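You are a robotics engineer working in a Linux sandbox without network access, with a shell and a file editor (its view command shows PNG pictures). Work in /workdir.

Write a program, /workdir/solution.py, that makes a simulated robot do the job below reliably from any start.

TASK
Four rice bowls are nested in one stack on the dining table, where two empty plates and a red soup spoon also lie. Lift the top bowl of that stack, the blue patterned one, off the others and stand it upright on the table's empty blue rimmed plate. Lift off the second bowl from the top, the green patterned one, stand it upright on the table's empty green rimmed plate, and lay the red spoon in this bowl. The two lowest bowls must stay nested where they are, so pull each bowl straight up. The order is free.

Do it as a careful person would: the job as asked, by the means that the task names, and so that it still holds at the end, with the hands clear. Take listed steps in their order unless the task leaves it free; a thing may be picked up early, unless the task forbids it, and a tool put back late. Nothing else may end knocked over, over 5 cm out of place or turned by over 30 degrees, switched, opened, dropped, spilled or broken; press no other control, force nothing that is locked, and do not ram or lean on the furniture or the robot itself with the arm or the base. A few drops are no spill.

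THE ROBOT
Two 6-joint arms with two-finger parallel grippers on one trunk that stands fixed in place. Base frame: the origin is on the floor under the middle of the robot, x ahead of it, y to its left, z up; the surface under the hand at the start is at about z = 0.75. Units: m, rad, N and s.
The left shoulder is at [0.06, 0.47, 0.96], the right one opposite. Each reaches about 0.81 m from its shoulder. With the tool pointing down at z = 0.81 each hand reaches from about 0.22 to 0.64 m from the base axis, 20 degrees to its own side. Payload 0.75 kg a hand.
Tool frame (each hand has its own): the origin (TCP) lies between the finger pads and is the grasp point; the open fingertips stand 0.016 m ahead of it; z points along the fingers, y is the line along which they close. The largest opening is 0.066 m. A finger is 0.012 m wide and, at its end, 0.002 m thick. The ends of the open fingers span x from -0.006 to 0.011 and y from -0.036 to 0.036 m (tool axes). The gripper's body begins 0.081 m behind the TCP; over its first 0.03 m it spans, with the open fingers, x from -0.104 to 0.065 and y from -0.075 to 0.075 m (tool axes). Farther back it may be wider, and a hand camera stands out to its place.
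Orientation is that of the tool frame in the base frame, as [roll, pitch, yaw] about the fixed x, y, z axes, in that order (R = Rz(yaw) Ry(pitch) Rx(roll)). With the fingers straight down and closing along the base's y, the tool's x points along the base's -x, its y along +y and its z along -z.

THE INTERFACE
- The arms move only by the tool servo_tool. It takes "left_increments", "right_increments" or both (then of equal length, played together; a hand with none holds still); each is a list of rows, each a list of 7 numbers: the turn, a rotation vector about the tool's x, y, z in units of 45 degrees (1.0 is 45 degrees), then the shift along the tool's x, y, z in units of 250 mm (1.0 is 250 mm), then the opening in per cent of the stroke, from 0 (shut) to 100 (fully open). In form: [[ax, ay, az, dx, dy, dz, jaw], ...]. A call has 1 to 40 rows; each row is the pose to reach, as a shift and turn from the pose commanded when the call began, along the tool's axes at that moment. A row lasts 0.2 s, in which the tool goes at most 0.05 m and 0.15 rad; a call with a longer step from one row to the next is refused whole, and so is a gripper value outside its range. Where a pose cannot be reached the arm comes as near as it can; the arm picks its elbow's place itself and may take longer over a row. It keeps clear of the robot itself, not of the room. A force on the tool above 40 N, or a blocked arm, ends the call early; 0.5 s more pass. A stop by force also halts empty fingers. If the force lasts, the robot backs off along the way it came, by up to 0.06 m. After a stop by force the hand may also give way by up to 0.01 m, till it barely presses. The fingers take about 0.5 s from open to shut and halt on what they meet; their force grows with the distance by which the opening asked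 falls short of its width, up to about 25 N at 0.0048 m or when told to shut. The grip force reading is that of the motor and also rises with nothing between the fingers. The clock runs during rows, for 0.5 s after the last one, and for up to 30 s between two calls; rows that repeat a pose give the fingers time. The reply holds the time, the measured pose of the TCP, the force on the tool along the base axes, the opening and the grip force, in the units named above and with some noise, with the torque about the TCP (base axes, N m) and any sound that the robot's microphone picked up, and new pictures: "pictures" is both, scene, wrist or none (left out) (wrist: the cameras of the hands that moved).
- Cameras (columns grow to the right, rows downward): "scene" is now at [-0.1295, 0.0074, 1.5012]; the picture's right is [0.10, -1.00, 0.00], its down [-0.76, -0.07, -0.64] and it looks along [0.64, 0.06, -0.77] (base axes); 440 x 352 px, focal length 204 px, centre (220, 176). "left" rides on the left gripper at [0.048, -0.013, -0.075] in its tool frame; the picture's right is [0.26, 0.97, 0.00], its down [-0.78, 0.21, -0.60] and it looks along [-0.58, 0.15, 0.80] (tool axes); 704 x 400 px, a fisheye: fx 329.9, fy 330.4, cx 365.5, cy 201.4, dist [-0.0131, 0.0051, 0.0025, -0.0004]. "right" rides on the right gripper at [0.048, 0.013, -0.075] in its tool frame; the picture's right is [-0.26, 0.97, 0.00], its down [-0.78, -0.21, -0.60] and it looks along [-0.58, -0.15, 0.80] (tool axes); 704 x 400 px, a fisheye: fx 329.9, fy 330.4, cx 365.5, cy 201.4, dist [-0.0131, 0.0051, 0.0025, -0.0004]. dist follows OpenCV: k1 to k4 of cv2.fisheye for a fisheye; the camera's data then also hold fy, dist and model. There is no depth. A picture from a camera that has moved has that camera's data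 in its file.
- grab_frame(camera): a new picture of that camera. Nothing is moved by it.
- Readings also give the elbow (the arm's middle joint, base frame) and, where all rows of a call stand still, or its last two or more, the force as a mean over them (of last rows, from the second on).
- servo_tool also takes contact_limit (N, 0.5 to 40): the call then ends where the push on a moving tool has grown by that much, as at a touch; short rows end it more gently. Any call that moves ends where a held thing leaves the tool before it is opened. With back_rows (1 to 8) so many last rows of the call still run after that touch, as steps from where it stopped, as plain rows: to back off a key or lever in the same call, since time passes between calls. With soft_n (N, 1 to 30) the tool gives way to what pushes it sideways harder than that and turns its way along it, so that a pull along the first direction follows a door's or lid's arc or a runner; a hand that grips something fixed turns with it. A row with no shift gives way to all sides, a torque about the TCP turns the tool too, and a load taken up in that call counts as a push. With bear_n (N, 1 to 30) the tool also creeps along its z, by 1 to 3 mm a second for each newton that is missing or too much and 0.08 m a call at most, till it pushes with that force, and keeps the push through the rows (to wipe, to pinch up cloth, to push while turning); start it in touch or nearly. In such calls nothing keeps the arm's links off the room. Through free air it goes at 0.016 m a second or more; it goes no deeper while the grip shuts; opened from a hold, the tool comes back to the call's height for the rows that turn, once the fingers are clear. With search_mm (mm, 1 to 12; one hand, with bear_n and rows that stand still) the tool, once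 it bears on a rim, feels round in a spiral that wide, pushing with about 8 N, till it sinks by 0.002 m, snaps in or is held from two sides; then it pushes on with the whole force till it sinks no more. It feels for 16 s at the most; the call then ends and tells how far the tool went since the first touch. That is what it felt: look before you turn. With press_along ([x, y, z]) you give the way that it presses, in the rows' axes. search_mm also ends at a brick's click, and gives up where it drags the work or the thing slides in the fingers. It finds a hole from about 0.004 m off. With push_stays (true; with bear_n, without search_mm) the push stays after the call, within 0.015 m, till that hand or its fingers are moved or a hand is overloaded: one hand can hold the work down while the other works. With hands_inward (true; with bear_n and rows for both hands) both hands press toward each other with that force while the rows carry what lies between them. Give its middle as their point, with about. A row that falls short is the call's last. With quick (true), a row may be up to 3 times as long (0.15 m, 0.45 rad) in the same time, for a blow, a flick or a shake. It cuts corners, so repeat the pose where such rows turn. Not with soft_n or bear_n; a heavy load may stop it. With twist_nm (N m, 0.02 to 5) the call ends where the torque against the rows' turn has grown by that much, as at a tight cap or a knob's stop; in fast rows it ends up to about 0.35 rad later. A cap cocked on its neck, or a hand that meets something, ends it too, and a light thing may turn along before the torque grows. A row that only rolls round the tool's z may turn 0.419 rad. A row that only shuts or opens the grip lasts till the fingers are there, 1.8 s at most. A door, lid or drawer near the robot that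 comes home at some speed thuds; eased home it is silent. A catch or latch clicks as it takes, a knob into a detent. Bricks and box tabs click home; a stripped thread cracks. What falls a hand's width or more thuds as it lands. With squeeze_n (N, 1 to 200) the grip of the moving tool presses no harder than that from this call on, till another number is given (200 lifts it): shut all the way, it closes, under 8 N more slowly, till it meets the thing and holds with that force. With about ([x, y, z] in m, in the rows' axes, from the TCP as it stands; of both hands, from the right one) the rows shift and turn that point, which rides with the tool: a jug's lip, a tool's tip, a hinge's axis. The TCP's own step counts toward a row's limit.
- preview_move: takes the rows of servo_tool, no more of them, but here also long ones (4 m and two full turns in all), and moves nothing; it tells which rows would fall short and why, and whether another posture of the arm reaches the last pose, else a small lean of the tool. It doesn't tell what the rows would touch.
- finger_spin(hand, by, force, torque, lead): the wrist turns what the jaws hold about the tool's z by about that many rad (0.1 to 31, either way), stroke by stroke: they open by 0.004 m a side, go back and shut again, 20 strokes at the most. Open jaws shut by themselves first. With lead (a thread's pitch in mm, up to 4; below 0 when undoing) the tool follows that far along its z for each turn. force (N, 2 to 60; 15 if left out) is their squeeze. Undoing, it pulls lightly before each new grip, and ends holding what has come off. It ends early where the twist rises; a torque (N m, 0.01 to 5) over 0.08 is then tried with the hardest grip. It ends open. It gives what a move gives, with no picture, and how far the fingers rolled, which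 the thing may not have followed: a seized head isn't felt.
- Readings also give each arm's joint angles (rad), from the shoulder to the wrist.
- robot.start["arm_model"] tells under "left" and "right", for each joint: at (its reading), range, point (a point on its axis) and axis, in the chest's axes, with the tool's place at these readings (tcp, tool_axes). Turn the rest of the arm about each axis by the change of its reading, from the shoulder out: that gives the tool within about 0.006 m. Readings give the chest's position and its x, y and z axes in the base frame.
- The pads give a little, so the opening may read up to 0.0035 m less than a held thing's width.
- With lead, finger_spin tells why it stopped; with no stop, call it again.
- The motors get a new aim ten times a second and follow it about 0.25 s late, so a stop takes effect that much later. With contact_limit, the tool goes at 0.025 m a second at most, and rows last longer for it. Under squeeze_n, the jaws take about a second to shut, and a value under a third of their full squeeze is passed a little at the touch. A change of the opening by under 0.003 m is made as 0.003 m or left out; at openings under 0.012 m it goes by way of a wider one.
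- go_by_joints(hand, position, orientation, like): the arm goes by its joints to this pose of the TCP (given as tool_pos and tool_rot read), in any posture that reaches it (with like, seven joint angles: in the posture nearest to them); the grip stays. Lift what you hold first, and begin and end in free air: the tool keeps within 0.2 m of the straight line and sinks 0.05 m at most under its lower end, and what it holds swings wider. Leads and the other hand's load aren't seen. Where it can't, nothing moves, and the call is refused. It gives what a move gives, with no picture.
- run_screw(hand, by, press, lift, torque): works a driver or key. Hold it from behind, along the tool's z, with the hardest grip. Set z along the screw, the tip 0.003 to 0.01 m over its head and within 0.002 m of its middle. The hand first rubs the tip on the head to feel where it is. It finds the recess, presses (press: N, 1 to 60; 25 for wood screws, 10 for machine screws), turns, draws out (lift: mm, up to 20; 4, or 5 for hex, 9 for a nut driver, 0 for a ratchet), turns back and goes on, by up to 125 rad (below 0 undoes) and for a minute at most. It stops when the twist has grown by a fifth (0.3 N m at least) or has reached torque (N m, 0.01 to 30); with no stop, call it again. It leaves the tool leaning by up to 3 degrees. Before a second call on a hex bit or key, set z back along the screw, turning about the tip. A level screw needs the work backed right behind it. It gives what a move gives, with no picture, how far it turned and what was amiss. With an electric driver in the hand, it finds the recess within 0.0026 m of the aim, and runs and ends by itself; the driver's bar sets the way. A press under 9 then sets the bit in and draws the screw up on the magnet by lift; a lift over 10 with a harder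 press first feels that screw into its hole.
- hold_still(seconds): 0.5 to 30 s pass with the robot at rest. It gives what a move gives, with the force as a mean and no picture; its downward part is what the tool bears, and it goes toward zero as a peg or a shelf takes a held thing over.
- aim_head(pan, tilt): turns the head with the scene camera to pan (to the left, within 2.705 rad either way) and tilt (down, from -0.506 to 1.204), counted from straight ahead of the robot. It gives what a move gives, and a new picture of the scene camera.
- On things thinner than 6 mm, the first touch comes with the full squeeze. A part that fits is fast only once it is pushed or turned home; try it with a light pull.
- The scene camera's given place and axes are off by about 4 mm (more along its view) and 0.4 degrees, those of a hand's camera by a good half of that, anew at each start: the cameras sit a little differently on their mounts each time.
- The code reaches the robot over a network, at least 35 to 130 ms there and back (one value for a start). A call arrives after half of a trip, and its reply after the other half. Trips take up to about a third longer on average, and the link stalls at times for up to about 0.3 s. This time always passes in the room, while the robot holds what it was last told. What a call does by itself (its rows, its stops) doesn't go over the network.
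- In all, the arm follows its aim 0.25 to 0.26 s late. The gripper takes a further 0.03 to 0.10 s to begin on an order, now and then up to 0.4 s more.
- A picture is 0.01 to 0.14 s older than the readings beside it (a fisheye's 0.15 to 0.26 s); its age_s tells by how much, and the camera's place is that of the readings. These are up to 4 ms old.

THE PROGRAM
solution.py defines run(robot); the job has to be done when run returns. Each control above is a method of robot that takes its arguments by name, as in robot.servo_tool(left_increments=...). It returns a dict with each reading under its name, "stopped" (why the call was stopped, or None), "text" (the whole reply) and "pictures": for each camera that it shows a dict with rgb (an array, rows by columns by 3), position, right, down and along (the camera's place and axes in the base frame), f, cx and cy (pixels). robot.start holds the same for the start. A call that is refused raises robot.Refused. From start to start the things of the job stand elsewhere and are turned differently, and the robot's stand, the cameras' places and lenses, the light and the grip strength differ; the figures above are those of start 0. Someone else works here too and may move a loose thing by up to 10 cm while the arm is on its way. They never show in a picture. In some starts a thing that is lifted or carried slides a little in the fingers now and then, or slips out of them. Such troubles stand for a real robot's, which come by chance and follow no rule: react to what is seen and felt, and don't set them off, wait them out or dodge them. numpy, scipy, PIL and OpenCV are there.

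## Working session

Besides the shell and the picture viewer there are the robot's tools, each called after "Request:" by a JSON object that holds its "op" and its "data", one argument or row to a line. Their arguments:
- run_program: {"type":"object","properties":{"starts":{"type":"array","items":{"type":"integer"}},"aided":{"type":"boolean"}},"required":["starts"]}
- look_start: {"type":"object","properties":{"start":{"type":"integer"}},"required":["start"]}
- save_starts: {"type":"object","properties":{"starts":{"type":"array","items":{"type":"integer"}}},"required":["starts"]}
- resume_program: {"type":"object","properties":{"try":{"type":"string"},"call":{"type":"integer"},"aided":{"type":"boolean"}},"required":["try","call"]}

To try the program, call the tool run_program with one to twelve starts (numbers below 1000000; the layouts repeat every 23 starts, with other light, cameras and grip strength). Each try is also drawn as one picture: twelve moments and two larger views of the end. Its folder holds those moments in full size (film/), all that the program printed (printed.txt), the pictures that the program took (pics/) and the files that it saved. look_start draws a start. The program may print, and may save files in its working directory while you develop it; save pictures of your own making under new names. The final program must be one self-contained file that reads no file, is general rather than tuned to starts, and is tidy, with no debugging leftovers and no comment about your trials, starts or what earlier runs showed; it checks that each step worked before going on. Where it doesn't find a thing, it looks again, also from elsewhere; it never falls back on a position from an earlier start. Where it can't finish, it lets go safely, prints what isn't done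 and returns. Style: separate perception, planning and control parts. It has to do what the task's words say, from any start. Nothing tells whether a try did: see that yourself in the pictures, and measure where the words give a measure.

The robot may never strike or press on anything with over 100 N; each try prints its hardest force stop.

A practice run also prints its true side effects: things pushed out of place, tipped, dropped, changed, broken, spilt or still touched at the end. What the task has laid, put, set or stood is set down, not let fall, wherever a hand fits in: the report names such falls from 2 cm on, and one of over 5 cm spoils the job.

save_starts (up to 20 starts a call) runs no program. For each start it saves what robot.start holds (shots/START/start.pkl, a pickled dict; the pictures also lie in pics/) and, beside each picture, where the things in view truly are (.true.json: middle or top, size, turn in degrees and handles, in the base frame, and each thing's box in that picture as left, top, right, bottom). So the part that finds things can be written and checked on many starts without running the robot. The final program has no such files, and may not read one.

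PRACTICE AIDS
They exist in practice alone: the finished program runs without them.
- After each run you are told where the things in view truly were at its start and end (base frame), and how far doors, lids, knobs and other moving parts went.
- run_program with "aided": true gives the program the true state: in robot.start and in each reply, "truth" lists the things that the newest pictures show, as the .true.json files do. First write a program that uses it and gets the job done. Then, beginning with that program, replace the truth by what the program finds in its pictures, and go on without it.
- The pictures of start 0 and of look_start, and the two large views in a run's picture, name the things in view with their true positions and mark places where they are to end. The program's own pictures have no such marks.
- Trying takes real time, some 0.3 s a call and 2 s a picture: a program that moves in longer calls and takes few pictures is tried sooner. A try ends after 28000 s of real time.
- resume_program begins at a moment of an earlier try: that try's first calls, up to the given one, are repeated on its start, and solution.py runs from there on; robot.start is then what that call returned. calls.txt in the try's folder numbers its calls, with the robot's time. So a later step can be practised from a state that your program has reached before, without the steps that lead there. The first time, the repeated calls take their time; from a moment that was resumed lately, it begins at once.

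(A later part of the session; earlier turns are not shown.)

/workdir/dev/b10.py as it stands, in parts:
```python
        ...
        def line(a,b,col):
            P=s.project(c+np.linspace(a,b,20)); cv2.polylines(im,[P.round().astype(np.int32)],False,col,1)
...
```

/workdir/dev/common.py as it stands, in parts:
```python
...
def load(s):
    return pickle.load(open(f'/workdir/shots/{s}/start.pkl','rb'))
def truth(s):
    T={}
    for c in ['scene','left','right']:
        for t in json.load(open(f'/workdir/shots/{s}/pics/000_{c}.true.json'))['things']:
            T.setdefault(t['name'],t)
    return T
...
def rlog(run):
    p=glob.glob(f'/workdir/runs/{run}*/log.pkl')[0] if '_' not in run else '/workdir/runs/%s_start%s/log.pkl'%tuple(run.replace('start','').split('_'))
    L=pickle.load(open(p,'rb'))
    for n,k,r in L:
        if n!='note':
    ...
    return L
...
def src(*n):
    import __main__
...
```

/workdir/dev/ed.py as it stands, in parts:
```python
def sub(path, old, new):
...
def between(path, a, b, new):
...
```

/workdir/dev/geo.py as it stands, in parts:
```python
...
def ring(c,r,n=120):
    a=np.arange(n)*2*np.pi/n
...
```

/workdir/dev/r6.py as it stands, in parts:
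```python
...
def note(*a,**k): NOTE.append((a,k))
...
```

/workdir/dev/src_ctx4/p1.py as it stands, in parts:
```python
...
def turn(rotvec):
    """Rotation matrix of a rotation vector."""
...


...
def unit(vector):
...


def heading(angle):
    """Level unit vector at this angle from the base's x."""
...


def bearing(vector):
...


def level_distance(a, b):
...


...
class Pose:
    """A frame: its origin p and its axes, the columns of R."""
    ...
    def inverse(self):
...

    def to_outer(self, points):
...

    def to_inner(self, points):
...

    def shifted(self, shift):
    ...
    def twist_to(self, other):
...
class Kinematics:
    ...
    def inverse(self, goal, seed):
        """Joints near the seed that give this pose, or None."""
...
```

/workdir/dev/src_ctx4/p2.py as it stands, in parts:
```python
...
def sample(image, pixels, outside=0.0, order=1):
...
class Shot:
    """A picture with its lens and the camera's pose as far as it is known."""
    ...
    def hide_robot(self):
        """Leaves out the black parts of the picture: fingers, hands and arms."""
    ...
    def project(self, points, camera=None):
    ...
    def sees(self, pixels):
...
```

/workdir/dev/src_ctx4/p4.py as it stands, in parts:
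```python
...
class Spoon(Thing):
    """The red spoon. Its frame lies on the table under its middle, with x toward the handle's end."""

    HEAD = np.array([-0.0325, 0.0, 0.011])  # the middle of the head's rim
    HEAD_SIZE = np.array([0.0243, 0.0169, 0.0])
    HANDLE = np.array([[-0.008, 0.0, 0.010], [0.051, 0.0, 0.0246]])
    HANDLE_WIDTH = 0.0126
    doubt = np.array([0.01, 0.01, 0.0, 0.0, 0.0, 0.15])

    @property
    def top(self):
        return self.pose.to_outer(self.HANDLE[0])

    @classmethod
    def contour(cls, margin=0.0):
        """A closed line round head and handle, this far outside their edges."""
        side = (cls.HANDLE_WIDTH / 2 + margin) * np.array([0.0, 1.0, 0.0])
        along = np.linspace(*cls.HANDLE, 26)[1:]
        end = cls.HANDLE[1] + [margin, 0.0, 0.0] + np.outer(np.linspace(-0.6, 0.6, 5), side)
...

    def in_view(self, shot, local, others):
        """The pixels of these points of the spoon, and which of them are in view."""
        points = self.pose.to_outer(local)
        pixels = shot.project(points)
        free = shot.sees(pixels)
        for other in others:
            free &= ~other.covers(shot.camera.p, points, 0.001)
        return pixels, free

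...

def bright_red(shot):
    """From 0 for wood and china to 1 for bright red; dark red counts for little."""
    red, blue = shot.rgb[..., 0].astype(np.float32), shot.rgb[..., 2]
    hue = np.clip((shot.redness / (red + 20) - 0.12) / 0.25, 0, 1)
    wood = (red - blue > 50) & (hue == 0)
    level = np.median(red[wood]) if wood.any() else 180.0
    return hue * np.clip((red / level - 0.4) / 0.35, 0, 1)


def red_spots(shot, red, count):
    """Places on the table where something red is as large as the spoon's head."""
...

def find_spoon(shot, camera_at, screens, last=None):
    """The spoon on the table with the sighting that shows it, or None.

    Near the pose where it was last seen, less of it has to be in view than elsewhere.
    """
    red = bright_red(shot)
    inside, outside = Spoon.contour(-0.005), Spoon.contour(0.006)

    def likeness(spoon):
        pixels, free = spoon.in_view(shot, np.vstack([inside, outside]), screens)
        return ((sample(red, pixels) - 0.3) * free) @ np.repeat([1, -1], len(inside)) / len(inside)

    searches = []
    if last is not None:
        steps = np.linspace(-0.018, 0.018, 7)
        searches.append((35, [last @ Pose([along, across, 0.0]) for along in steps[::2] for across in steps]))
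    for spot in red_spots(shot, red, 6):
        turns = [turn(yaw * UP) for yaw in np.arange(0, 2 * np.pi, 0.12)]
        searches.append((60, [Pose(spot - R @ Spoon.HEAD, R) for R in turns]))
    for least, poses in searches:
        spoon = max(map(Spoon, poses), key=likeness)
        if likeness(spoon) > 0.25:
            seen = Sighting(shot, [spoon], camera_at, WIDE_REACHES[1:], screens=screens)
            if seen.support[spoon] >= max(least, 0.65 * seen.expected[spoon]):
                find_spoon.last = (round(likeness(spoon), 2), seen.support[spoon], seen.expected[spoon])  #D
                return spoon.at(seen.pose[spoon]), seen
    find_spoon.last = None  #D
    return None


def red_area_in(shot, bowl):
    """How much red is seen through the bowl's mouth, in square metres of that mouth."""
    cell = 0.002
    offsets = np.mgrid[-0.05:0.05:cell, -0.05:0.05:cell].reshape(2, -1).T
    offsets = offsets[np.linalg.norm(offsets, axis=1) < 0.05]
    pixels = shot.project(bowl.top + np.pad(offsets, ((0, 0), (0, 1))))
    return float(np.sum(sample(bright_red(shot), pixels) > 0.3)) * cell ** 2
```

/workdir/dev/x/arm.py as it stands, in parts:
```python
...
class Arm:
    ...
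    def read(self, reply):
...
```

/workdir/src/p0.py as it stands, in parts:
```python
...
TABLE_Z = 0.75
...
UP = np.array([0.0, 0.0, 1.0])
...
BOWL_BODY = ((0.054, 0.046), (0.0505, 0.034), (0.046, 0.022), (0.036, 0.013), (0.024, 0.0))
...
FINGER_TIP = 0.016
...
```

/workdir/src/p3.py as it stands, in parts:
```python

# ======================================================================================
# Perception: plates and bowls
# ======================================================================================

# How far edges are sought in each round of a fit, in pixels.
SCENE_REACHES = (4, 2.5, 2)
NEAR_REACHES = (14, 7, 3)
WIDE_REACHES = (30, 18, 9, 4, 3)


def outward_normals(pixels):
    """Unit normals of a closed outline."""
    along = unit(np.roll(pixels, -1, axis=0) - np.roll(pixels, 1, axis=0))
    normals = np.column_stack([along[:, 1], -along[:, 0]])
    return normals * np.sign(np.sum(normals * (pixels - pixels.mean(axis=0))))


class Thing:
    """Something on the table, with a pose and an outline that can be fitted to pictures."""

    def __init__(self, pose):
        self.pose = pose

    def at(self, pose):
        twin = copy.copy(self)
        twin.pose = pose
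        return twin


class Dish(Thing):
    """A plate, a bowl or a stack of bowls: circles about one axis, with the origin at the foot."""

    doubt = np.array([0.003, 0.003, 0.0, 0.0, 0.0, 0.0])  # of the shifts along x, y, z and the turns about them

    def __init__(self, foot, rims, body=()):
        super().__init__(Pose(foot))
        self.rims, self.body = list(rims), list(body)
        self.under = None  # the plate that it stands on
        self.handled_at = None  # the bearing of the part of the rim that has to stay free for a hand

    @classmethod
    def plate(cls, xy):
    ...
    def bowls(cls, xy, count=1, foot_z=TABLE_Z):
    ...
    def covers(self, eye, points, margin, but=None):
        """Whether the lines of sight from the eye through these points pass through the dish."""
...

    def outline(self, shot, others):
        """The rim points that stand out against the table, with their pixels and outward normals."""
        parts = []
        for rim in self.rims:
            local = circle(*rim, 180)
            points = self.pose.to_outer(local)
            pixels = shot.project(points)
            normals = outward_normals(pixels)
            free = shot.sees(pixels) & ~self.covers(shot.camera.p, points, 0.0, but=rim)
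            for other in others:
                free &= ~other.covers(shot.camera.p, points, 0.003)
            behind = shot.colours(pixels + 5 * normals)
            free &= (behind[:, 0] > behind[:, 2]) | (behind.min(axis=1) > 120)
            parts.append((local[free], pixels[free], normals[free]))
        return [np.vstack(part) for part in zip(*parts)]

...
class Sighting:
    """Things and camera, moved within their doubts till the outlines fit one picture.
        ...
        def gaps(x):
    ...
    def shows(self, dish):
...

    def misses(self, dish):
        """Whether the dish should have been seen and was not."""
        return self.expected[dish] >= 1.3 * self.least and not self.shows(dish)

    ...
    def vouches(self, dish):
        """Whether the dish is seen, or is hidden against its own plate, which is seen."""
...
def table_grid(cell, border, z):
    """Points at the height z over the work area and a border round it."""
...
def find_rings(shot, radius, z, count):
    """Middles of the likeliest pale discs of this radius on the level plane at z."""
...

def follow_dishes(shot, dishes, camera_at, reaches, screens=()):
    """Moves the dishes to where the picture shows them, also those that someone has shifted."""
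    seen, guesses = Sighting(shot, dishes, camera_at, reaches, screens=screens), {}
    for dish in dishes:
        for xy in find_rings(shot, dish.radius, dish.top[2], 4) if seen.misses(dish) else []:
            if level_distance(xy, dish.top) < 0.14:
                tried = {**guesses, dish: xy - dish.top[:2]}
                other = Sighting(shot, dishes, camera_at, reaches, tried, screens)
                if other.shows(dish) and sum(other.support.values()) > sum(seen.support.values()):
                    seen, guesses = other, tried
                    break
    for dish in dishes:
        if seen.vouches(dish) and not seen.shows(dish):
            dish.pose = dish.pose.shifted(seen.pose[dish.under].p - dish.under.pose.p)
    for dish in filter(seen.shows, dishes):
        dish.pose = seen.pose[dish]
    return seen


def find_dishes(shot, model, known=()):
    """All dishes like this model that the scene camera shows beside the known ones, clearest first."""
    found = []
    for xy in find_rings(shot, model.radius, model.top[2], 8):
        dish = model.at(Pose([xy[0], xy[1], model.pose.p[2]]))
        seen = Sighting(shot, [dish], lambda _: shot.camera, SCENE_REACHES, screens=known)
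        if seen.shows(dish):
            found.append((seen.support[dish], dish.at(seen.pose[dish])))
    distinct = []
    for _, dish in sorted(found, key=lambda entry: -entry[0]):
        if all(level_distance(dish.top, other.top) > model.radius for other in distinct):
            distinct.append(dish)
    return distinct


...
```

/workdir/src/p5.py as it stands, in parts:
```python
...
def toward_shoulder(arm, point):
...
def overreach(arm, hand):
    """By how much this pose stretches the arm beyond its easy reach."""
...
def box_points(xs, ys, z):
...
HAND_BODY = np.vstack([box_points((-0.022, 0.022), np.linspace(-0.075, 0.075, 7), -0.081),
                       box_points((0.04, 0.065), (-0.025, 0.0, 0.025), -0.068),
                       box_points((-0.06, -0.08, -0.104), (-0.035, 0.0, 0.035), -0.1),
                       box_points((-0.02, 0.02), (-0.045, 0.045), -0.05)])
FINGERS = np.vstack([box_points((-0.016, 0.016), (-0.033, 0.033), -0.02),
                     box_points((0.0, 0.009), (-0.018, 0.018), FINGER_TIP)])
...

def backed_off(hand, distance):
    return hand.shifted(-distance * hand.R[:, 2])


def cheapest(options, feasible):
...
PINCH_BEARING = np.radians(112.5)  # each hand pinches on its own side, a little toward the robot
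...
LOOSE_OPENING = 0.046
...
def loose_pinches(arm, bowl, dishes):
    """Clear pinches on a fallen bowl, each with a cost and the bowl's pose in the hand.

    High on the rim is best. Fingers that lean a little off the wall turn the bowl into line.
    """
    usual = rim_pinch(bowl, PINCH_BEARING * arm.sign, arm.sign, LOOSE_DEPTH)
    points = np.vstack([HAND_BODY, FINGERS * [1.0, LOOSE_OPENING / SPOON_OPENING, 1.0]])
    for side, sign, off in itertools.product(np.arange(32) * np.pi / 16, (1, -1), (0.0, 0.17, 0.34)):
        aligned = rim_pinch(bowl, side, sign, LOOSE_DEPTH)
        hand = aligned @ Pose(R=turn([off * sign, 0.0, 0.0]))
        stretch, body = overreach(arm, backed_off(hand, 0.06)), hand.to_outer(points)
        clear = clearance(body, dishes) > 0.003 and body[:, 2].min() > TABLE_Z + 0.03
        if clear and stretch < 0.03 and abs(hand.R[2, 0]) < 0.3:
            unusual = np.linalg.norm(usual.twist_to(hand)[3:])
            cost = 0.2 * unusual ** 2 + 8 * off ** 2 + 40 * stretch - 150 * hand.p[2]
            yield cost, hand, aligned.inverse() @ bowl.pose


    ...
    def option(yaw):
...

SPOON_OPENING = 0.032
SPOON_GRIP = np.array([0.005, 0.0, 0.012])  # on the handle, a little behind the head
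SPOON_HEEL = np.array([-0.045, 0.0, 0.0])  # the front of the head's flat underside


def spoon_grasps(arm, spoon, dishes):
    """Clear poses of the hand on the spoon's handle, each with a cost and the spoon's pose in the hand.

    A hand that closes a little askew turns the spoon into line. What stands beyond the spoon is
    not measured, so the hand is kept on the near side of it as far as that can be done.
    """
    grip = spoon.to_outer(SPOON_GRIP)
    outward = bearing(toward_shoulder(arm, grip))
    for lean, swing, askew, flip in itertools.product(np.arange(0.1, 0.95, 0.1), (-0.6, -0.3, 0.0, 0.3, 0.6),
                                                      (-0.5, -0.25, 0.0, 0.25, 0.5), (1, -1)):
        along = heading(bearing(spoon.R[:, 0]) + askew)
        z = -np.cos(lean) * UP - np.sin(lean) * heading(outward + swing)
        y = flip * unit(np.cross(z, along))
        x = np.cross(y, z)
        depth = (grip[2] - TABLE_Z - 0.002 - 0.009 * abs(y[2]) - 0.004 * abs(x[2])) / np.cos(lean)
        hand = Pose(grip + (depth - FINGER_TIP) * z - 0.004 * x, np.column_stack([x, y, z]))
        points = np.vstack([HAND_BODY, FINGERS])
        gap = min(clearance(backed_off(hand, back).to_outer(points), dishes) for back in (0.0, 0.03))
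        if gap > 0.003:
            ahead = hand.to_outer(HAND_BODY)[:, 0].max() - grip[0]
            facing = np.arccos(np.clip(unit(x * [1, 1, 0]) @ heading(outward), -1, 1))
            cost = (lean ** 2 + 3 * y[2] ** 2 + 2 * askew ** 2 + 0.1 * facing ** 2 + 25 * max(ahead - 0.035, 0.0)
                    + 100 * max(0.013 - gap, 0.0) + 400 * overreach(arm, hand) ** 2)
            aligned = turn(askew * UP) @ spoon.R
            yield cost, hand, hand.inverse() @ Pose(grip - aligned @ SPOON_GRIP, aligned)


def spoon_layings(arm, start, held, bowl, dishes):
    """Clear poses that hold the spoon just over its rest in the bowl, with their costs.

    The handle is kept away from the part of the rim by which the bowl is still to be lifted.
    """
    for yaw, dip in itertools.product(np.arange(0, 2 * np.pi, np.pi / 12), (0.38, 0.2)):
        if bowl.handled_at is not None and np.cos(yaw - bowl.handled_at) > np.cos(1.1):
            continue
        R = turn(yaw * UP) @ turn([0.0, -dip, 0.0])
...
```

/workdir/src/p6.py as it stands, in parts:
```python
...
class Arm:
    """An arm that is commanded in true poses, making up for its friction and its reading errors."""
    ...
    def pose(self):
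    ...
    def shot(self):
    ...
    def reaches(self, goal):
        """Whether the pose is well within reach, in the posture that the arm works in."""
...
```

```bash
cd /workdir; cp -r src dev/src_ctx5; cat dev/ed.py; cat dev/sp.py; cat dev/b9.py | head -40
```

```text
def sub(path, old, new):
    s=open(path).read(); assert s.count(old)==1,(path,old,s.count(old)); open(path,'w').write(s.replace(old,new))
def between(path, a, b, new):
    s=open(path).read(); i=s.index(a); j=s.index(b,i) if b else len(s); open(path,'w').write(s[:i]+new+s[j:])
from common import *
import sys
for run in sys.argv[1:]:
    L=rlog(run); print(run); tr=None
    for i,(n,k,r) in enumerate(L):
        if n!='note':
            for t in r.get('truth') or []:
                if t['name'].startswith('melamine'):
                    s=(t['centre'],t['yaw'],t.get('tilt'))
                    if s!=tr: print('  ',i,'t%.0f'%r.get('time',0),'TRUE',*s); tr=s
            if r.get('stopped'): print('  ',i,'STOP',r['stopped'][:70])
        elif k[0] in('spoon','plan','spoon at','spoon shut','lay','red area'):
            print('  ',i,*k,' '.join(' '.join(f'{a} {np.round(np.array(b)*1e3,1) if a in ("err","opening","p") else b}' for a,b in r.items()).split()))
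from common import *
import time,sys
src(0,1,2,3,4,5,6)
st=load(0)
class Rb: start=st
A={s:Arm(Rb,s) for s in('left','right')}
def lying(x,y,yaw): return Pose([x,y,TABLE_Z],turn(yaw*UP))
def truegap(hand,c):
    g=9
    for back in (0,.03,.06,.1):
        h=backed_off(hand,back); P=np.vstack([h.to_outer(HAND_BODY),h.to_outer(HAND_BODY-[0,0,.03]),h.to_outer(FINGERS)])-[c[0],c[1],0]
        def box(lo,hi): return np.linalg.norm(np.maximum(np.maximum(np.array(lo)-P,P-np.array(hi)),0),axis=1).min()
        g=min(g,box([.2,-.195,.75],[.5,.135,.82]),box([.178,-.17,.77],[.2,-.08,.815]),box([.195,-.022,.903],[.3,.042,.922]),np.maximum(np.hypot(P[:,0]-.33,P[:,1]-.01)-.097,P[:,2]-.93).min())
    return g
def scene(s):
    T=truth(s); sp=T['melamine soup spoon']; c=T['blue flower rice bowl']['centre']; spoon=lying(*sp['centre'][:2],np.radians(sp['yaw']))
    stack=Dish.bowls(c,2); stack.handled_at=PINCH_BEARING+.15; gp=Dish.plate(T['green rimmed side plate']['centre']); bp=Dish.plate(T['blue rimmed side plate']['centre'])
    return spoon,c,stack,[stack,gp,bp,Dish.bowls(bp.top,2,.7555)]
def best(spoon,stack,D):
    P=[(plan_spoon_grasp(A[side],spoon,stack,D),side) for side in A]; P=[(*p,s) for p,s in P if p]
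    return min(P,key=lambda p:p[0]) if P else None
if __name__=='__main__':
  for s in range(23):
    spoon,c,stack,D=scene(s); t=time.time(); cost,h,held,side=best(spoon,stack,D); lay=plan_laying(A[side],h,held,stack,D); K=A[side].kinematics
    askew=np.degrees(bearing((h@held).R[:,0])-bearing(spoon.R[:,0])+np.pi)%360-180
    print(s,'%s c%.2f lean%.0f roll%.0f askew%.0f gap%.0f stove%.0f reach%.0f swing%.0f laylean%.0f layreach%.0f dip%.0f yaw%.0f'%(side[0],cost,np.degrees(np.arccos(-h.R[2,2])),np.degrees(np.arcsin(h.R[2,1])),askew,1e3*clearance(h.to_outer(np.vstack([HAND_BODY,FINGERS])),D),1e3*truegap(h,c),1e3*np.linalg.norm(h.to_outer(K.wrist)-K.shoulder),np.degrees(np.linalg.norm(h.twist_to(lay)[3:])),np.degrees(np.arccos(-lay.R[2,2])),1e3*np.linalg.norm(lay.to_outer(K.wrist)-K.shoulder),np.degrees(np.arcsin((lay@held).R[2,0])),np.degrees(bearing((lay@held).R[:,0]))),'%.1fs'%(time.time()-t))
```

```bash
cd /workdir; python3 - <<'E'
exec(open('dev/ed.py').read())
# ---- dishes: gap, stricter following
sub('src/p3.py','''    def outline(self, shot, others):
        """The rim points that stand''','''    def gap(self, points):
        """How far these points stay from the dish."""
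        radii, heights = np.array(sorted(self.rims + self.body, key=lambda ring: ring[1])).T
        local = self.pose.to_inner(points)
        beside = np.hypot(local[:, 0], local[:, 1]) - np.interp(local[:, 2] + 0.01, heights, radii)
        return np.maximum(beside, local[:, 2] - heights[-1]).min()

    def outline(self, shot, others):
        """The rim points that stand''')
between('src/p3.py','def follow_dishes(','def find_dishes(','''def could_stand(dish, xy, places):
    """Whether someone can have shifted the dish here, when the dishes are at these places."""
    if dish.under is not None:
        return level_distance(xy, places[dish.under].p) < 0.05
    others = [pose for other, pose in places.items() if other is not dish and other.under is None]
    return level_distance(xy, dish.top) < 0.125 and all(level_distance(xy, pose.p) > 0.1 for pose in others)


def follow_dishes(shot, dishes, camera_at, reaches, screens=()):
    """Moves the dishes to where the picture shows them, also those that someone has shifted.

    A dish that is seen at a shallow angle is easily mistaken for another, and is left where it was.
    """
    seen, guesses = Sighting(shot, dishes, camera_at, reaches, screens=screens), {}
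    below = [dish for dish in dishes if unit(shot.camera.p - dish.top)[2] > 0.55]
    for dish in below:
        for xy in find_rings(shot, dish.radius, dish.top[2], 4) if seen.misses(dish) else []:
            if could_stand(dish, xy, seen.pose):
                tried = {**guesses, dish: xy - dish.top[:2]}
                other = Sighting(shot, dishes, camera_at, reaches, tried, screens)
                if other.shows_well(dish) and sum(other.support.values()) > sum(seen.support.values()):
                    seen, guesses = other, tried
                    break
    for dish in below:
        if seen.vouches(dish) and not seen.shows(dish):
            dish.pose = dish.pose.shifted(seen.pose[dish.under].p - dish.under.pose.p)
    for dish in filter(seen.shows, below):
        dish.pose = seen.pose[dish]
    return seen


''')
sub('src/p3.py','''    def misses(self, dish):''','''    def shows_well(self, dish):
        return self.support[dish] >= max(self.least, 40, 0.7 * self.expected[dish])

    def misses(self, dish):''')
# ---- stove
sub('src/p4.py','''

# ======================================================================================
# Perception: the spoon
''','''

# ======================================================================================
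# Perception: the stove
# ======================================================================================

class Stove(Thing):
    """The stove behind the dishes. Its frame lies under the middle of its dark red front, with x into it."""

    HALF_WIDTH, FRONT = 0.165, (0.016, 0.066)  # the front's lower and upper edges
    # Upright boxes, each by two corners and its height: body, controls, pot and can, pot handle.
    BOXES = (((0.0, -0.165), (0.26, 0.165), 0.08), ((-0.021, -0.138), (0.0, -0.05), 0.062),
             ((0.03, -0.165), (0.26, 0.14), 0.18), ((-0.008, 0.005), (0.03, 0.075), 0.18))
    doubt = np.array([0.008, 0.008, 0.0, 0.0, 0.0, 0.02])

    @property
    def top(self):
        return self.pose.p

    @classmethod
    def contour(cls, margin=0.0):
        """A line down one side of the front, along its lower edge and up the other side."""
        side, low, high = cls.HALF_WIDTH + margin, cls.FRONT[0] - 1.5 * margin, cls.FRONT[1]
        corners = [(0.0, side, high), (0.0, side, low), (0.0, -side, low), (0.0, -side, high)]
        return np.vstack([np.linspace(start, end, count)[1:-1]
                          for start, end, count in zip(corners, corners[1:], (12, 80, 12))])

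    def gap(self, points):
        """How far these points stay from the stove."""
        local = self.pose.to_inner(points)
        return min(np.column_stack([low - local[:, :2], local[:, :2] - high, local[:, 2] - height]).max(axis=1).min()
                   for low, high, height in self.BOXES)

    def outline(self, shot, others):
        local = self.contour()
        pixels, free = self.in_view(shot, local, others)
        normals = unit(shot.project(self.pose.to_outer(self.contour(0.001))) - pixels)
        along = unit(np.gradient(pixels, axis=0))
        normals = unit(normals - along * np.sum(normals * along, axis=1, keepdims=True))
        return local[free], pixels[free], normals[free]

    @staticmethod
    def contrast(shot):
        red, green = (shot.rgb[..., i].astype(np.float32) for i in (0, 1))
        return 150 * (red - green) / (red + green + 20)


def find_stove(shot, dishes):
    """The stove as the scene camera shows it, or None."""
    places = table_grid(0.008, 0.1, TABLE_Z).reshape(-1, 1, 3)
    inside, outside = (sample(Stove.contrast(shot), shot.project(places + Stove.contour(margin)))
                       for margin in (-0.01, 0.01))
    stove = Stove(Pose(places[np.argmax(np.sum(inside - outside, axis=1)), 0]))
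    return stove if follow_stove(shot, stove, dishes, SCENE_REACHES) else None


def follow_stove(shot, stove, dishes, reaches):
    """Moves the stove to where the picture shows it; tells whether it does."""
    seen = Sighting(shot, [stove], lambda _: shot.camera, reaches, screens=dishes)
    shown = seen.support[stove] >= max(25, 0.5 * seen.expected[stove])
    follow_stove.last = (seen.support[stove], seen.expected[stove])  #D
    if shown:
        stove.pose = seen.pose[stove]
    return shown


# ======================================================================================
# Perception: the spoon
''')
between('src/p4.py','    def in_view(self, shot, local, others):','    def outline(self, shot, others):\n        local = self.contour()\n        pixels, free = self.in_view(shot, local, others)\n        return local[free], pixels[free], outward','')
sub('src/p3.py','''        twin.pose = pose
        return twin
''','''        twin.pose = pose
        return twin

    def in_view(self, shot, local, dishes):
        """The pixels of these points of the thing, and which of them are in view."""
        points = self.pose.to_outer(local)
        pixels = shot.project(points)
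        free = shot.sees(pixels)
        for dish in dishes:
            free &= ~dish.covers(shot.camera.p, points, 0.001)
        return pixels, free
''')
E
cat > dev/s3.py <<'E'
from common import *
import sys,time
src(0,1,2,3,4)
np.set_printoptions(precision=1)
for run in sys.argv[1:]:
    L=rlog(run); r=[r for n,k,r in L if n=='aim_head'][0]; shot=Shot(r['pictures']['scene']).hide_robot()
    T=truth(int(run.split('_')[1])%23); b0=T['brown blessing rice bowl']['centre']; o=np.array([b0[0]+.2,b0[1]-.03])
    t=time.time(); st=find_stove(shot,[])
    print(run,follow_stove.last,st and ((st.pose.p[:2]-o)*1e3,round(np.degrees(bearing(st.pose.R[:,0])),1)),'%.1fs'%(time.time()-t))
    if not st: continue
    for i,(n,k,r) in enumerate(L):
        if n=='note' and k[0]=='spoon' and r['q'] and 'shot' in L[i-1][2]:
            lk=L[i-1][2]; rep=L[i-2][2]; pic=list(rep['pictures'].values())[0]; shot=Shot(pic,Pose(*lk['shot'])).hide_robot()
            D=[Dish(p,rims,BOWL_BODY) for p,R,rims in lk['dishes'] if rims[0][0]<.06]
            follow_stove(shot,st,D,NEAR_REACHES)
            tr=[t for t in rep.get('truth',[]) if t['name'].startswith('melamine')]
            if tr: print('   ',i,follow_stove.last,'stove err less spoon err',(st.pose.p[:2]-o-(r['p'][:2]-tr[0]['centre'][:2]))*1e3,round(np.degrees(bearing(st.pose.R[:,0])),1))
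E
cd dev; OMP_NUM_THREADS=1 python3 s3.py 032_11 032_12 032_15 032_16 032_17 032_20 032_21 024_14 024_7; python3 s3.py 032_18 | head -12
```

```text
032_11 (22, 41) None 0.2s
032_12 (25, 35) (array([-416.6, -268. ]), np.float64(0.1)) 0.1s
    104 (0, 0) stove err less spoon err [-404.6 -271.6] 0.1
    110 (0, 0) stove err less spoon err [-408.1 -265. ] 0.1
    114 (0, 0) stove err less spoon err [-406.9 -265.4] 0.1
    118 (0, 0) stove err less spoon err [-408.5 -264.7] 0.1
032_15 (36, 64) (array([-460.9, -267.6]), np.float64(0.1)) 0.1s
    90 (0, 0) stove err less spoon err [-454.2 -253.5] 0.1
    97 (0, 0) stove err less spoon err [-455.9 -261.2] 0.1
    101 (0, 0) stove err less spoon err [-454.8 -259.4] 0.1
    105 (0, 0) stove err less spoon err [-453.9 -257.8] 0.1
032_16 (41, 53) (array([-413.3, -280.6]), np.float64(-0.3)) 0.1s
    89 (0, 0) stove err less spoon err [-408.3 -278.9] -0.3
    96 (0, 0) stove err less spoon err [-410.3 -276.7] -0.3
    100 (0, 0) stove err less spoon err [-411.3 -275.2] -0.3
    104 (0, 0) stove err less spoon err [-412.  -273.7] -0.3
032_17 (9, 10) None 0.1s
032_20 (22, 22) None 0.1s
032_21 (30, 77) None 0.2s
024_14 (30, 61) None 0.1s
024_7 (31, 41) (array([-414., -268.]), np.float64(-0.0)) 0.1s
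    104 (0, 0) stove err less spoon err [-406.  -276.5] -0.0
    109 (0, 0) stove err less spoon err [-403.5 -275.4] -0.0
    113 (0, 0) stove err less spoon err [-404.3 -274.9] -0.0
    117 (0, 0) stove err less spoon err [-405.  -273.9] -0.0
032_18 (22, 27) None 0.1s
```

```bash
cd /workdir; python3 - <<'E'
exec(open('dev/ed.py').read())
sub('src/p4.py','''    places = table_grid(0.008, 0.1, TABLE_Z).reshape(-1, 1, 3)
''','''    places = table_grid(0.008, 0.1, TABLE_Z).reshape(-1, 1, 3)
    places = places[places[:, 0, 0] > min(dish.top[0] for dish in dishes)]
''')
sub('dev/s3.py',"st=find_stove(shot,[])","st=find_stove(shot,[Dish.bowls(b0,4)])")
E
cd dev; OMP_NUM_THREADS=1 python3 s3.py 032_11 032_12 032_15 032_16 032_17 032_20 032_21 024_14 024_7; python3 s3.py 032_18 | head -12
```

```text
032_11 (84, 88) (array([ 1.8, -2. ]), np.float64(-0.1)) 0.1s
    89 (14, 14) stove err less spoon err [ 2.9 -6.9] -0.1
    96 (4, 4) stove err less spoon err [ 2.4 -4.6] -0.1
    100 (5, 5) stove err less spoon err [ 2.8 -3.9] -0.1
    104 (2, 8) stove err less spoon err [ 3.1 -2.8] -0.1
032_12 (66, 85) (array([-13.3,   3.9]), np.float64(0.3)) 0.1s
    104 (16, 19) stove err less spoon err [-1.3  0.3] 0.3
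    110 (0, 4) stove err less spoon err [-4.8  6.9] 0.3
    114 (0, 4) stove err less spoon err [-3.7  6.5] 0.3
    118 (0, 0) stove err less spoon err [-5.2  7.2] 0.3
032_15 (90, 98) (array([-7.1, -3.7]), np.float64(0.2)) 0.1s
    90 (78, 91) stove err less spoon err [ 1.7 11.6] 1.0
    97 (10, 11) stove err less spoon err [0.1 4. ] 1.0
    101 (5, 7) stove err less spoon err [1.2 5.7] 1.0
    105 (0, 5) stove err less spoon err [2.1 7.4] 1.0
032_16 (93, 98) (array([-1.4, -5. ]), np.float64(0.2)) 0.1s
    89 (64, 76) stove err less spoon err [1.9 5.6] 1.7
    96 (20, 52) stove err less spoon err [-0.1  7.8] 1.7
    100 (9, 32) stove err less spoon err [-1.2  9.3] 1.7
    104 (3, 28) stove err less spoon err [-1.8 10.8] 1.7
032_17 (52, 68) (array([-17.2,   7.9]), np.float64(0.2)) 0.1s
    90 (19, 26) stove err less spoon err [-8.3  2.7] 0.2
    97 (5, 30) stove err less spoon err [-7.7  5.5] 0.2
    101 (6, 8) stove err less spoon err [-10.2   9.1] 0.2
    105 (4, 4) stove err less spoon err [-11.9  11.3] 0.2
032_20 (83, 88) (array([-0.1,  3.4]), np.float64(-0.6)) 0.1s
    89 (20, 25) stove err less spoon err [ 0.4 -1.3] -0.6
    96 (3, 3) stove err less spoon err [0.2 0.5] -0.6
    104 (3, 3) stove err less spoon err [ 1.4 -0.2] -0.6
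    110 (3, 9) stove err less spoon err [ 1.4 -0.8] -0.6
    114 (4, 4) stove err less spoon err [0.4 0.7] -0.6
    118 (4, 4) stove err less spoon err [-0.1  3.1] -0.6
032_21 (82, 98) (array([-2.6,  2.6]), np.float64(-0.3)) 0.1s
    90 (21, 23) stove err less spoon err [ 0.  -0.3] -0.3
    97 (12, 15) stove err less spoon err [0.1 4. ] -0.3
    101 (10, 19) stove err less spoon err [-1.   5.6] -0.3
    114 (16, 33) stove err less spoon err [-1.6  0.3] -0.3
    119 (8, 13) stove err less spoon err [-3.   1.8] -0.3
    123 (5, 8) stove err less spoon err [-3.1  4.5] -0.3
    127 (6, 11) stove err less spoon err [-3.5  5.5] -0.3
024_14 (71, 86) (array([-12.6, -15.1]), np.float64(0.1)) 0.1s
    115 (24, 24) stove err less spoon err [-5.1 -8.8] 0.1
    122 (13, 14) stove err less spoon err [-4.8 -7.8] 0.1
    126 (6, 14) stove err less spoon err [-4.2 -8.2] 0.1
    130 (4, 9) stove err less spoon err [-5.8 -4.8] 0.1
024_7 (81, 98) (array([-9.4,  6. ]), np.float64(-0.0)) 0.1s
    104 (14, 14) stove err less spoon err [-1.4 -2.5] -0.0
    109 (20, 20) stove err less spoon err [ 1.1 -1.4] -0.0
    113 (13, 14) stove err less spoon err [ 0.3 -0.9] -0.0
    117 (10, 15) stove err less spoon err [-0.4  0.1] -0.0
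032_18 (75, 89) (array([-3.1, -4. ]), np.float64(-0.5)) 0.1s
    89 (39, 42) stove err less spoon err [-3.1 -0.6] -1.0
    94 (16, 16) stove err less spoon err [-3.  -2.3] -1.0
    107 (21, 47) stove err less spoon err [-4.1  0.3] -1.0
    112 (37, 62) stove err less spoon err [-2.7 -5.8] -0.1
    116 (36, 54) stove err less spoon err [-1.3 -6.5] 0.5
    126 (19, 35) stove err less spoon err [ 0.1 -3.8] 0.5
    131 (42, 71) stove err less spoon err [-0.  -4.2] 0.7
    135 (39, 64) stove err less spoon err [ 2.2 -4.7] 1.5
    139 (27, 49) stove err less spoon err [ 1.5 -5.9] 1.9
    150 (19, 26) stove err less spoon err [4.3 1.4] 1.9
    155 (45, 73) stove err less spoon err [ 0.5 -3.4] 1.0
```

```bash
cd /workdir; python3 - <<'E'
exec(open('dev/ed.py').read())
between('src/p4.py','''    return stove if follow_stove(''','''

# ======================================================================================
# Perception: the spoon''','''    seen = Sighting(shot, [stove], lambda _: shot.camera, SCENE_REACHES, screens=dishes)
    note('stove', sup=(seen.support[stove], seen.expected[stove]), p=seen.pose[stove].p)  #D
    return stove.at(seen.pose[stove]) if seen.support[stove] >= max(30, 0.5 * seen.expected[stove]) else None
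''')
# ---- spoon postures
sub('src/p4.py','''    HANDLE_WIDTH = 0.0126
''','''    HANDLE_WIDTH = 0.0126
    GRIP = np.array([0.005, 0.0, 0.012])  # on the handle, a little behind the head
    HEEL = np.array([-0.045, 0.0, 0.0])  # what comes lowest when the head is dipped
    DIP = 0.38  # the tilt at which the handle just clears a bowl's rim
''')
sub('src/p4.py','''def bright_red(shot):''','''class OverturnedSpoon(Spoon):
    """The spoon lying face down, as it may after a slip."""

    HEAD = np.array([-0.0325, 0.0, 0.005])
    HANDLE = np.array([[-0.008, 0.0, 0.0085], [0.051, 0.0, 0.002]])
    GRIP = np.array([0.002, 0.0, 0.006])
    HEEL = np.array([-0.057, 0.0, 0.0])
    DIP = 0.58


def bright_red(shot):''')
between('src/p4.py','def find_spoon(','def red_area_in(','''def spoon_likeness(spoon, shot, red, screens):
    """How much redder the picture is just inside this spoon's outline than just outside it."""
    inside, outside = spoon.contour(-0.005), spoon.contour(0.006)
    pixels, free = spoon.in_view(shot, np.vstack([inside, outside]), screens)
    return ((sample(red, pixels) - 0.3) * free) @ np.repeat([1, -1], len(inside)) / len(inside)


def find_spoon(shot, camera_at, screens, last=None):
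    """The spoon on the table with the sighting that shows it, or None.

    Near the place where it was last seen, less of it has to be in view than elsewhere.
    """
    def fitted(spoons, least):
        likeness = [spoon_likeness(spoon, shot, red, screens) for spoon in spoons]
        spoon = spoons[np.argmax(likeness)]
        if max(likeness) > 0.25:
            seen = Sighting(shot, [spoon], camera_at, WIDE_REACHES[1:], screens=screens)
            find_spoon.all.append((type(spoon).__name__[0], round(float(max(likeness)), 2), seen.support[spoon], seen.expected[spoon]))  #D
            if seen.support[spoon] >= max(least, 0.65 * seen.expected[spoon]):
                return seen.support[spoon], spoon.at(seen.pose[spoon]), seen
        return None

    red = bright_red(shot)
    find_spoon.all = []  #D
    if last is not None:
        steps = np.linspace(-0.018, 0.018, 7)
        fit = fitted([last.at(last.pose @ Pose([along, across, 0.0])) for along in steps[::2] for across in steps], 35)
        if fit:
            return fit[1:]
    turns = [turn(yaw * UP) for yaw in np.arange(0, 2 * np.pi, 0.12)]
    for spot in red_spots(shot, red, 6):
        up, down = (fitted([kind(Pose(spot * [1, 1, 0] + TABLE_Z * UP - R @ kind.HEAD * [1, 1, 0], R)) for R in turns], 60)
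                    for kind in (Spoon, OverturnedSpoon))
        if up or down:
            return (up if up and (not down or up[0] >= down[0]) else down)[1:]
    return None


''')
# ---- planning
between('src/p5.py','FINGERS = np.vstack(','def backed_off(','''

def hand_points(opening):
    """The underside of the hand, and the outer faces of the fingers at this opening."""
    rows = ((0.0, 0.009, 0.002, FINGER_TIP), (-0.008, 0.013, 0.0095, -0.002), (-0.016, 0.016, 0.017, -0.02),
            (-0.018, 0.018, 0.023, -0.035))
    fingers = [box_points((back, front), (-opening / 2 - thick, opening / 2 + thick), z) for back, front, thick, z in rows]
    return np.vstack([HAND_BODY, *fingers])


def clearance(points, things):
    """How far these points stay from the dishes and the stove."""
    return min((thing.gap(points) for thing in things), default=np.inf)


''')
sub('src/p5.py','''    points = np.vstack([HAND_BODY, FINGERS * [1.0, LOOSE_OPENING / SPOON_OPENING, 1.0]])
''','''    points = hand_points(LOOSE_OPENING)
''')
between('src/p5.py','SPOON_OPENING = 0.032',None,'''SPOON_OPENING = 0.032
SPOON_SLANT = 0.3  # jaws that close along a steeper line roll the flat handle over


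def spoon_grasps(arm, spoon, dishes, stove):
    """Clear poses of the hand on the spoon's handle, each with a cost and the spoon in the hand.

    A hand that closes a little askew turns the spoon into line.
    """
    grip = spoon.pose.to_outer(spoon.GRIP)
    outward = bearing(toward_shoulder(arm, grip))
    way_in = np.vstack([hand_points(SPOON_OPENING) - back * UP for back in (0.0, 0.015, 0.03, 0.05, 0.08, 0.11)])
    for lean, swing, askew, flip in itertools.product(np.arange(0.1, 1.0, 0.1), np.arange(-4, 5) * 0.25,
                                                      (-0.5, -0.25, 0.0, 0.25, 0.5), (1, -1)):
        along = heading(bearing(spoon.pose.R[:, 0]) + askew)
        z = -np.cos(lean) * UP - np.sin(lean) * heading(outward + swing)
        y = flip * unit(np.cross(z, along))
        x = np.cross(y, z)
        if abs(y[2]) > SPOON_SLANT:
            continue
        depth = (max(spoon.GRIP[2] - 0.002, 0.007) - 0.009 * abs(y[2]) - 0.004 * abs(x[2])) / np.cos(lean)
        hand = Pose(grip + (depth - FINGER_TIP) * z - 0.004 * x, np.column_stack([x, y, z]))
        gap = min(clearance(hand.to_outer(way_in), dishes), clearance(hand.to_outer(way_in), stove) + 0.003)
        if gap > 0.003:
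            facing = np.arccos(np.clip(unit(x * [1, 1, 0]) @ heading(outward), -1, 1))
            cost = (lean ** 2 + 8 * y[2] ** 2 + 2 * askew ** 2 + 0.1 * facing ** 2
                    + 100 * max(0.015 - gap, 0.0) + 400 * overreach(arm, hand) ** 2)
            aligned = turn(askew * UP) @ spoon.pose.R
            yield cost, hand, spoon.at(hand.inverse() @ Pose(grip - aligned @ spoon.GRIP, aligned))


def spoon_layings(arm, start, held, bowl, obstacles):
    """Clear poses that hold the spoon just over its rest in the bowl, with their costs.

    The handle is kept away from the part of the rim by which the bowl is still to be lifted.
    """
    for yaw, flatter in itertools.product(np.arange(0, 2 * np.pi, np.pi / 12), (0.0, 0.18)):
        if bowl.handled_at is not None and np.cos(yaw - bowl.handled_at) > np.cos(1.1):
            continue
        R = turn(yaw * UP) @ turn([0.0, flatter - held.DIP, 0.0])
        heel = bowl.top - 0.014 * heading(yaw) + (0.084 * flatter - 0.042) * UP
        hand = Pose(heel - R @ held.HEEL, R) @ held.pose.inverse()
        if clearance(hand.to_outer(HAND_BODY), obstacles) > 0.01:
            swing = np.linalg.norm(start.twist_to(hand)[3:])
            away = max(hand.R[:, 2] @ toward_shoulder(arm, bowl.top), 0.0)
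            yield 0.15 * swing ** 2 + 3 * flatter + 2 * away, hand


def plan_laying(arm, start, held, bowl, obstacles):
    """The best pose that lays the held spoon in the bowl, or None."""
    best = cheapest(spoon_layings(arm, start, held, bowl, obstacles), lambda option: arm.reaches(option[1]))
    return best and best[1]


def plan_spoon_grasp(arm, spoon, bowl, dishes, stove):
    """The best grasp from which this arm can lay the spoon in the bowl, or None."""
    def feasible(option):
        _, hand, held = option
        return (arm.reaches(hand) and arm.reaches(backed_off(hand, 0.1))
                and plan_laying(arm, hand, held, bowl, dishes + stove) is not None)

    return cheapest(spoon_grasps(arm, spoon, dishes, stove), feasible)
''')
E
cat > dev/b9.py <<'E'
from common import *
import time,sys
src(0,1,2,3,4,5,6)
st=load(0)
class Rb: start=st
A={s:Arm(Rb,s) for s in('left','right')}
def lying(x,y,yaw): return Spoon(Pose([x,y,TABLE_Z],turn(yaw*UP)))
def scene(s,dx=0):
    T=truth(s); sp=T['melamine soup spoon']; c=T['blue flower rice bowl']['centre']; spoon=lying(*sp['centre'][:2],np.radians(sp['yaw']))
    stack=Dish.bowls(c,2); stack.handled_at=PINCH_BEARING+.15; gp=Dish.plate(T['green rimmed side plate']['centre']); bp=Dish.plate(T['blue rimmed side plate']['centre'])
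    return spoon,c,stack,[stack,gp,bp,Dish.bowls(bp.top,2,.7555)],[Stove(Pose([c[0]+.2+dx,c[1]-.03,TABLE_Z]))]
def best(spoon,stack,D,S):
    P=[(plan_spoon_grasp(A[side],spoon,stack,D,S),side) for side in A]; P=[(*p,s) for p,s in P if p]
    return min(P,key=lambda p:p[0]) if P else None
def tell(spoon,stack,D,S):
    t=time.time(); b=best(spoon,stack,D,S)
    if not b: return 'NONE %.1fs'%(time.time()-t)
    cost,h,held,side=b; K=A[side].kinematics; P=h.to_outer(hand_points(.032))
    askew=np.degrees(bearing((h@held.pose).R[:,0])-bearing(spoon.pose.R[:,0])+np.pi)%360-180
    return '%s c%.2f lean%.0f roll%.0f askew%.0f gap%.0f stove%.0f reach%.0f %.1fs'%(side[0],cost,np.degrees(np.arccos(-h.R[2,2])),np.degrees(np.arcsin(h.R[2,1])),askew,1e3*clearance(P,D),1e3*clearance(P,S),1e3*np.linalg.norm(h.to_outer(K.wrist)-K.shoulder),time.time()-t)
if __name__=='__main__':
  for s in range(23):
    spoon,c,stack,D,S=scene(s); S2=scene(s,-.01)[4]
    print(s,tell(spoon,stack,D,S),'|',tell(spoon,stack,D,S2))
E
cd dev; OMP_NUM_THREADS=1 python3 b9.py
```

```text
0 l c0.37 lean17 roll8 askew0 gap34 stove13 reach560 1.5s | l c0.81 lean17 roll15 askew0 gap31 stove11 reach552 0.8s
1 l c2.08 lean29 roll-9 askew-29 gap4 stove3 reach568 1.1s | l c2.21 lean34 roll-11 askew-29 gap4 stove3 reach551 1.0s
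2 l c0.42 lean29 roll2 askew14 gap25 stove24 reach556 1.3s | l c0.42 lean29 roll2 askew14 gap25 stove15 reach556 0.8s
3 l c0.22 lean23 roll-3 askew0 gap39 stove14 reach520 1.3s | l c0.32 lean23 roll3 askew14 gap36 stove14 reach499 1.1s
4 l c0.11 lean17 roll-2 askew0 gap32 stove13 reach555 1.4s | l c0.21 lean23 roll3 askew0 gap27 stove14 reach530 1.1s
5 r c1.39 lean34 roll-0 askew0 gap7 stove12 reach576 0.3s | r c1.39 lean34 roll-0 askew0 gap7 stove12 reach576 0.3s
6 l c0.03 lean6 roll-0 askew0 gap22 stove14 reach536 1.9s | l c0.08 lean11 roll3 askew0 gap19 stove16 reach514 1.6s
7 r c0.69 lean29 roll-11 askew0 gap20 stove16 reach570 0.8s | r c1.02 lean34 roll-5 askew-14 gap16 stove11 reach554 0.6s
8 l c0.38 lean23 roll2 askew14 gap26 stove17 reach560 1.8s | l c0.40 lean17 roll6 askew14 gap28 stove19 reach563 1.4s
9 l c1.39 lean29 roll0 askew29 gap10 stove7 reach570 0.3s | l c1.93 lean23 roll6 askew29 gap5 stove6 reach569 0.3s
10 l c0.13 lean6 roll0 askew0 gap22 stove36 reach520 2.5s | l c0.13 lean6 roll0 askew0 gap22 stove35 reach520 2.3s
11 l c0.31 lean17 roll2 askew14 gap40 stove13 reach554 0.8s | l c0.59 lean11 roll9 askew14 gap26 stove10 reach556 0.6s
12 l c0.09 lean17 roll0 askew0 gap45 stove15 reach548 1.5s | l c0.09 lean17 roll0 askew0 gap45 stove15 reach548 1.4s
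13 l c0.80 lean29 roll11 askew14 gap27 stove17 reach565 0.8s | l c0.80 lean29 roll11 askew14 gap27 stove17 reach565 0.5s
14 l c1.84 lean29 roll4 askew29 gap8 stove8 reach577 1.0s | NONE 0.7s
15 l c0.33 lean23 roll-1 askew-14 gap36 stove33 reach560 2.6s | l c0.33 lean23 roll-1 askew-14 gap36 stove25 reach560 2.5s
16 l c0.20 lean17 roll4 askew0 gap27 stove27 reach563 1.8s | l c0.20 lean17 roll4 askew0 gap27 stove17 reach563 1.5s
17 l c0.88 lean29 roll-2 askew0 gap15 stove6 reach562 0.3s | l c1.29 lean29 roll6 askew0 gap7 stove7 reach558 0.3s
18 r c0.11 lean11 roll-3 askew0 gap20 stove17 reach558 1.8s | r c0.16 lean11 roll-5 askew0 gap20 stove13 reach554 1.5s
19 r c1.27 lean29 roll3 askew0 gap12 stove4 reach579 1.0s | r c1.48 lean29 roll-5 askew14 gap7 stove10 reach578 0.6s
20 l c1.32 lean17 roll16 askew0 gap21 stove6 reach559 0.3s | l c2.13 lean34 roll15 askew14 gap12 stove2 reach505 0.2s
21 l c0.50 lean17 roll7 askew14 gap34 stove11 reach562 1.5s | l c0.97 lean23 roll14 askew14 gap30 stove11 reach537 0.8s
22 r c0.89 lean17 roll1 askew14 gap14 stove17 reach561 0.6s | r c1.23 lean17 roll1 askew14 gap14 stove8 reach561 0.4s
```

```bash
cd /workdir; python3 - <<'E'
exec(open('dev/ed.py').read())
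sub('src/p5.py','''        gap = min(clearance(hand.to_outer(way_in), dishes), clearance(hand.to_outer(way_in), stove) + 0.003)
        if gap > 0.003:
''','''        gaps = np.array([clearance(hand.to_outer(way_in), things) for things in (dishes, stove)])
        if gaps[0] > 0.003 and gaps[1] > -0.004:  # the stove's boxes are generous
''')
sub('src/p5.py','''                    + 100 * max(0.015 - gap, 0.0) + 400''','''                    + np.sum((np.maximum(0.016 - gaps, 0.0) / 0.012) ** 2) + 400''')
E
cat > dev/b16.py <<'E'
from b9 import *
import b9,__main__
rng=np.random.default_rng(int(sys.argv[1])); n=0; bad=0
while n<60:
    s=int(rng.integers(23)); spoon,c,stack,D,S=scene(s)
    a=rng.uniform(0,6.3); spoon=spoon.at(spoon.pose.shifted(rng.uniform(.05,.1)*heading(a)))
    P=spoon.pose.to_outer(spoon.contour()); P[:,2]=.76
    if min(np.hypot(*(P-d.top)[:,:2].T).min()-d.radius for d in D)<.012 or clearance(P,S)<.01: continue
    n+=1; S2=scene(s,rng.normal(-.002,.004))[4]; r=tell(spoon,stack,D,S2)
    if r[0]=='N' or float(r.split()[1][1:])>1.8:
        print(s,np.round((spoon.pose.p[:2]-c[:2])*1e3),round(np.degrees(bearing(spoon.pose.R[:,0]))),'stove gap %.0f'%(1e3*clearance(P,S)),r,flush=True)
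E
cd dev; sed -i 's/^src(0,1,2,3,4,5,6)$/exec("".join(open(f"\/workdir\/src\/p{i}.py").read() for i in range(7)))/' b9.py; (OMP_NUM_THREADS=1 python3 b16.py 1 > /tmp/o1 & OMP_NUM_THREADS=1 python3 b16.py 2 >/tmp/o2; wait); cat /tmp/o1 /tmp/o2
```

```text
2 [169. 100.] -87 stove gap 14 l c2.49 lean29 roll12 askew29 gap27 stove2 reach546 0.4s
11 [157.   7.] 75 stove gap 16 l c2.31 lean40 roll15 askew29 gap10 stove8 reach523 0.3s
14 [ 93. -28.] 102 stove gap 62 l c2.69 lean46 roll-9 askew-14 gap4 stove10 reach564 0.7s
11 [168. 114.] 75 stove gap 15 l c2.22 lean23 roll15 askew-29 gap11 stove7 reach533 0.5s
15 [241. 192.] 23 stove gap 26 NONE 3.3s
8 [100. 150.] -102 stove gap 75 NONE 0.7s
8 [177. 139.] -102 stove gap 13 l c3.16 lean23 roll6 askew29 gap44 stove-2 reach561 0.3s
2 [157. -10.] -87 stove gap 19 r c2.41 lean34 roll-15 askew-14 gap13 stove4 reach584 0.3s
14 [ 86. -48.] 102 stove gap 69 NONE 1.0s
13 [167. 113.] 84 stove gap 19 l c1.85 lean34 roll17 askew14 gap32 stove7 reach548 0.6s
2 [150.   1.] -87 stove gap 27 r c3.61 lean46 roll7 askew-29 gap14 stove-1 reach577 0.3s
1 [111. -44.] 174 stove gap 20 NONE 2.4s
11 [ 91. -12.] 75 stove gap 79 l c2.53 lean23 roll-16 askew-29 gap5 stove11 reach560 0.3s
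10 [ 87. 137.] 93 stove gap 87 l c2.09 lean23 roll-12 askew29 gap4 stove47 reach485 0.5s
13 [141. -30.] 84 stove gap 24 l c4.62 lean46 roll15 askew14 gap3 stove-0 reach580 1.2s
15 [238. 194.] 23 stove gap 28 l c2.24 lean34 roll11 askew-29 gap30 stove29 reach584 1.7s
```

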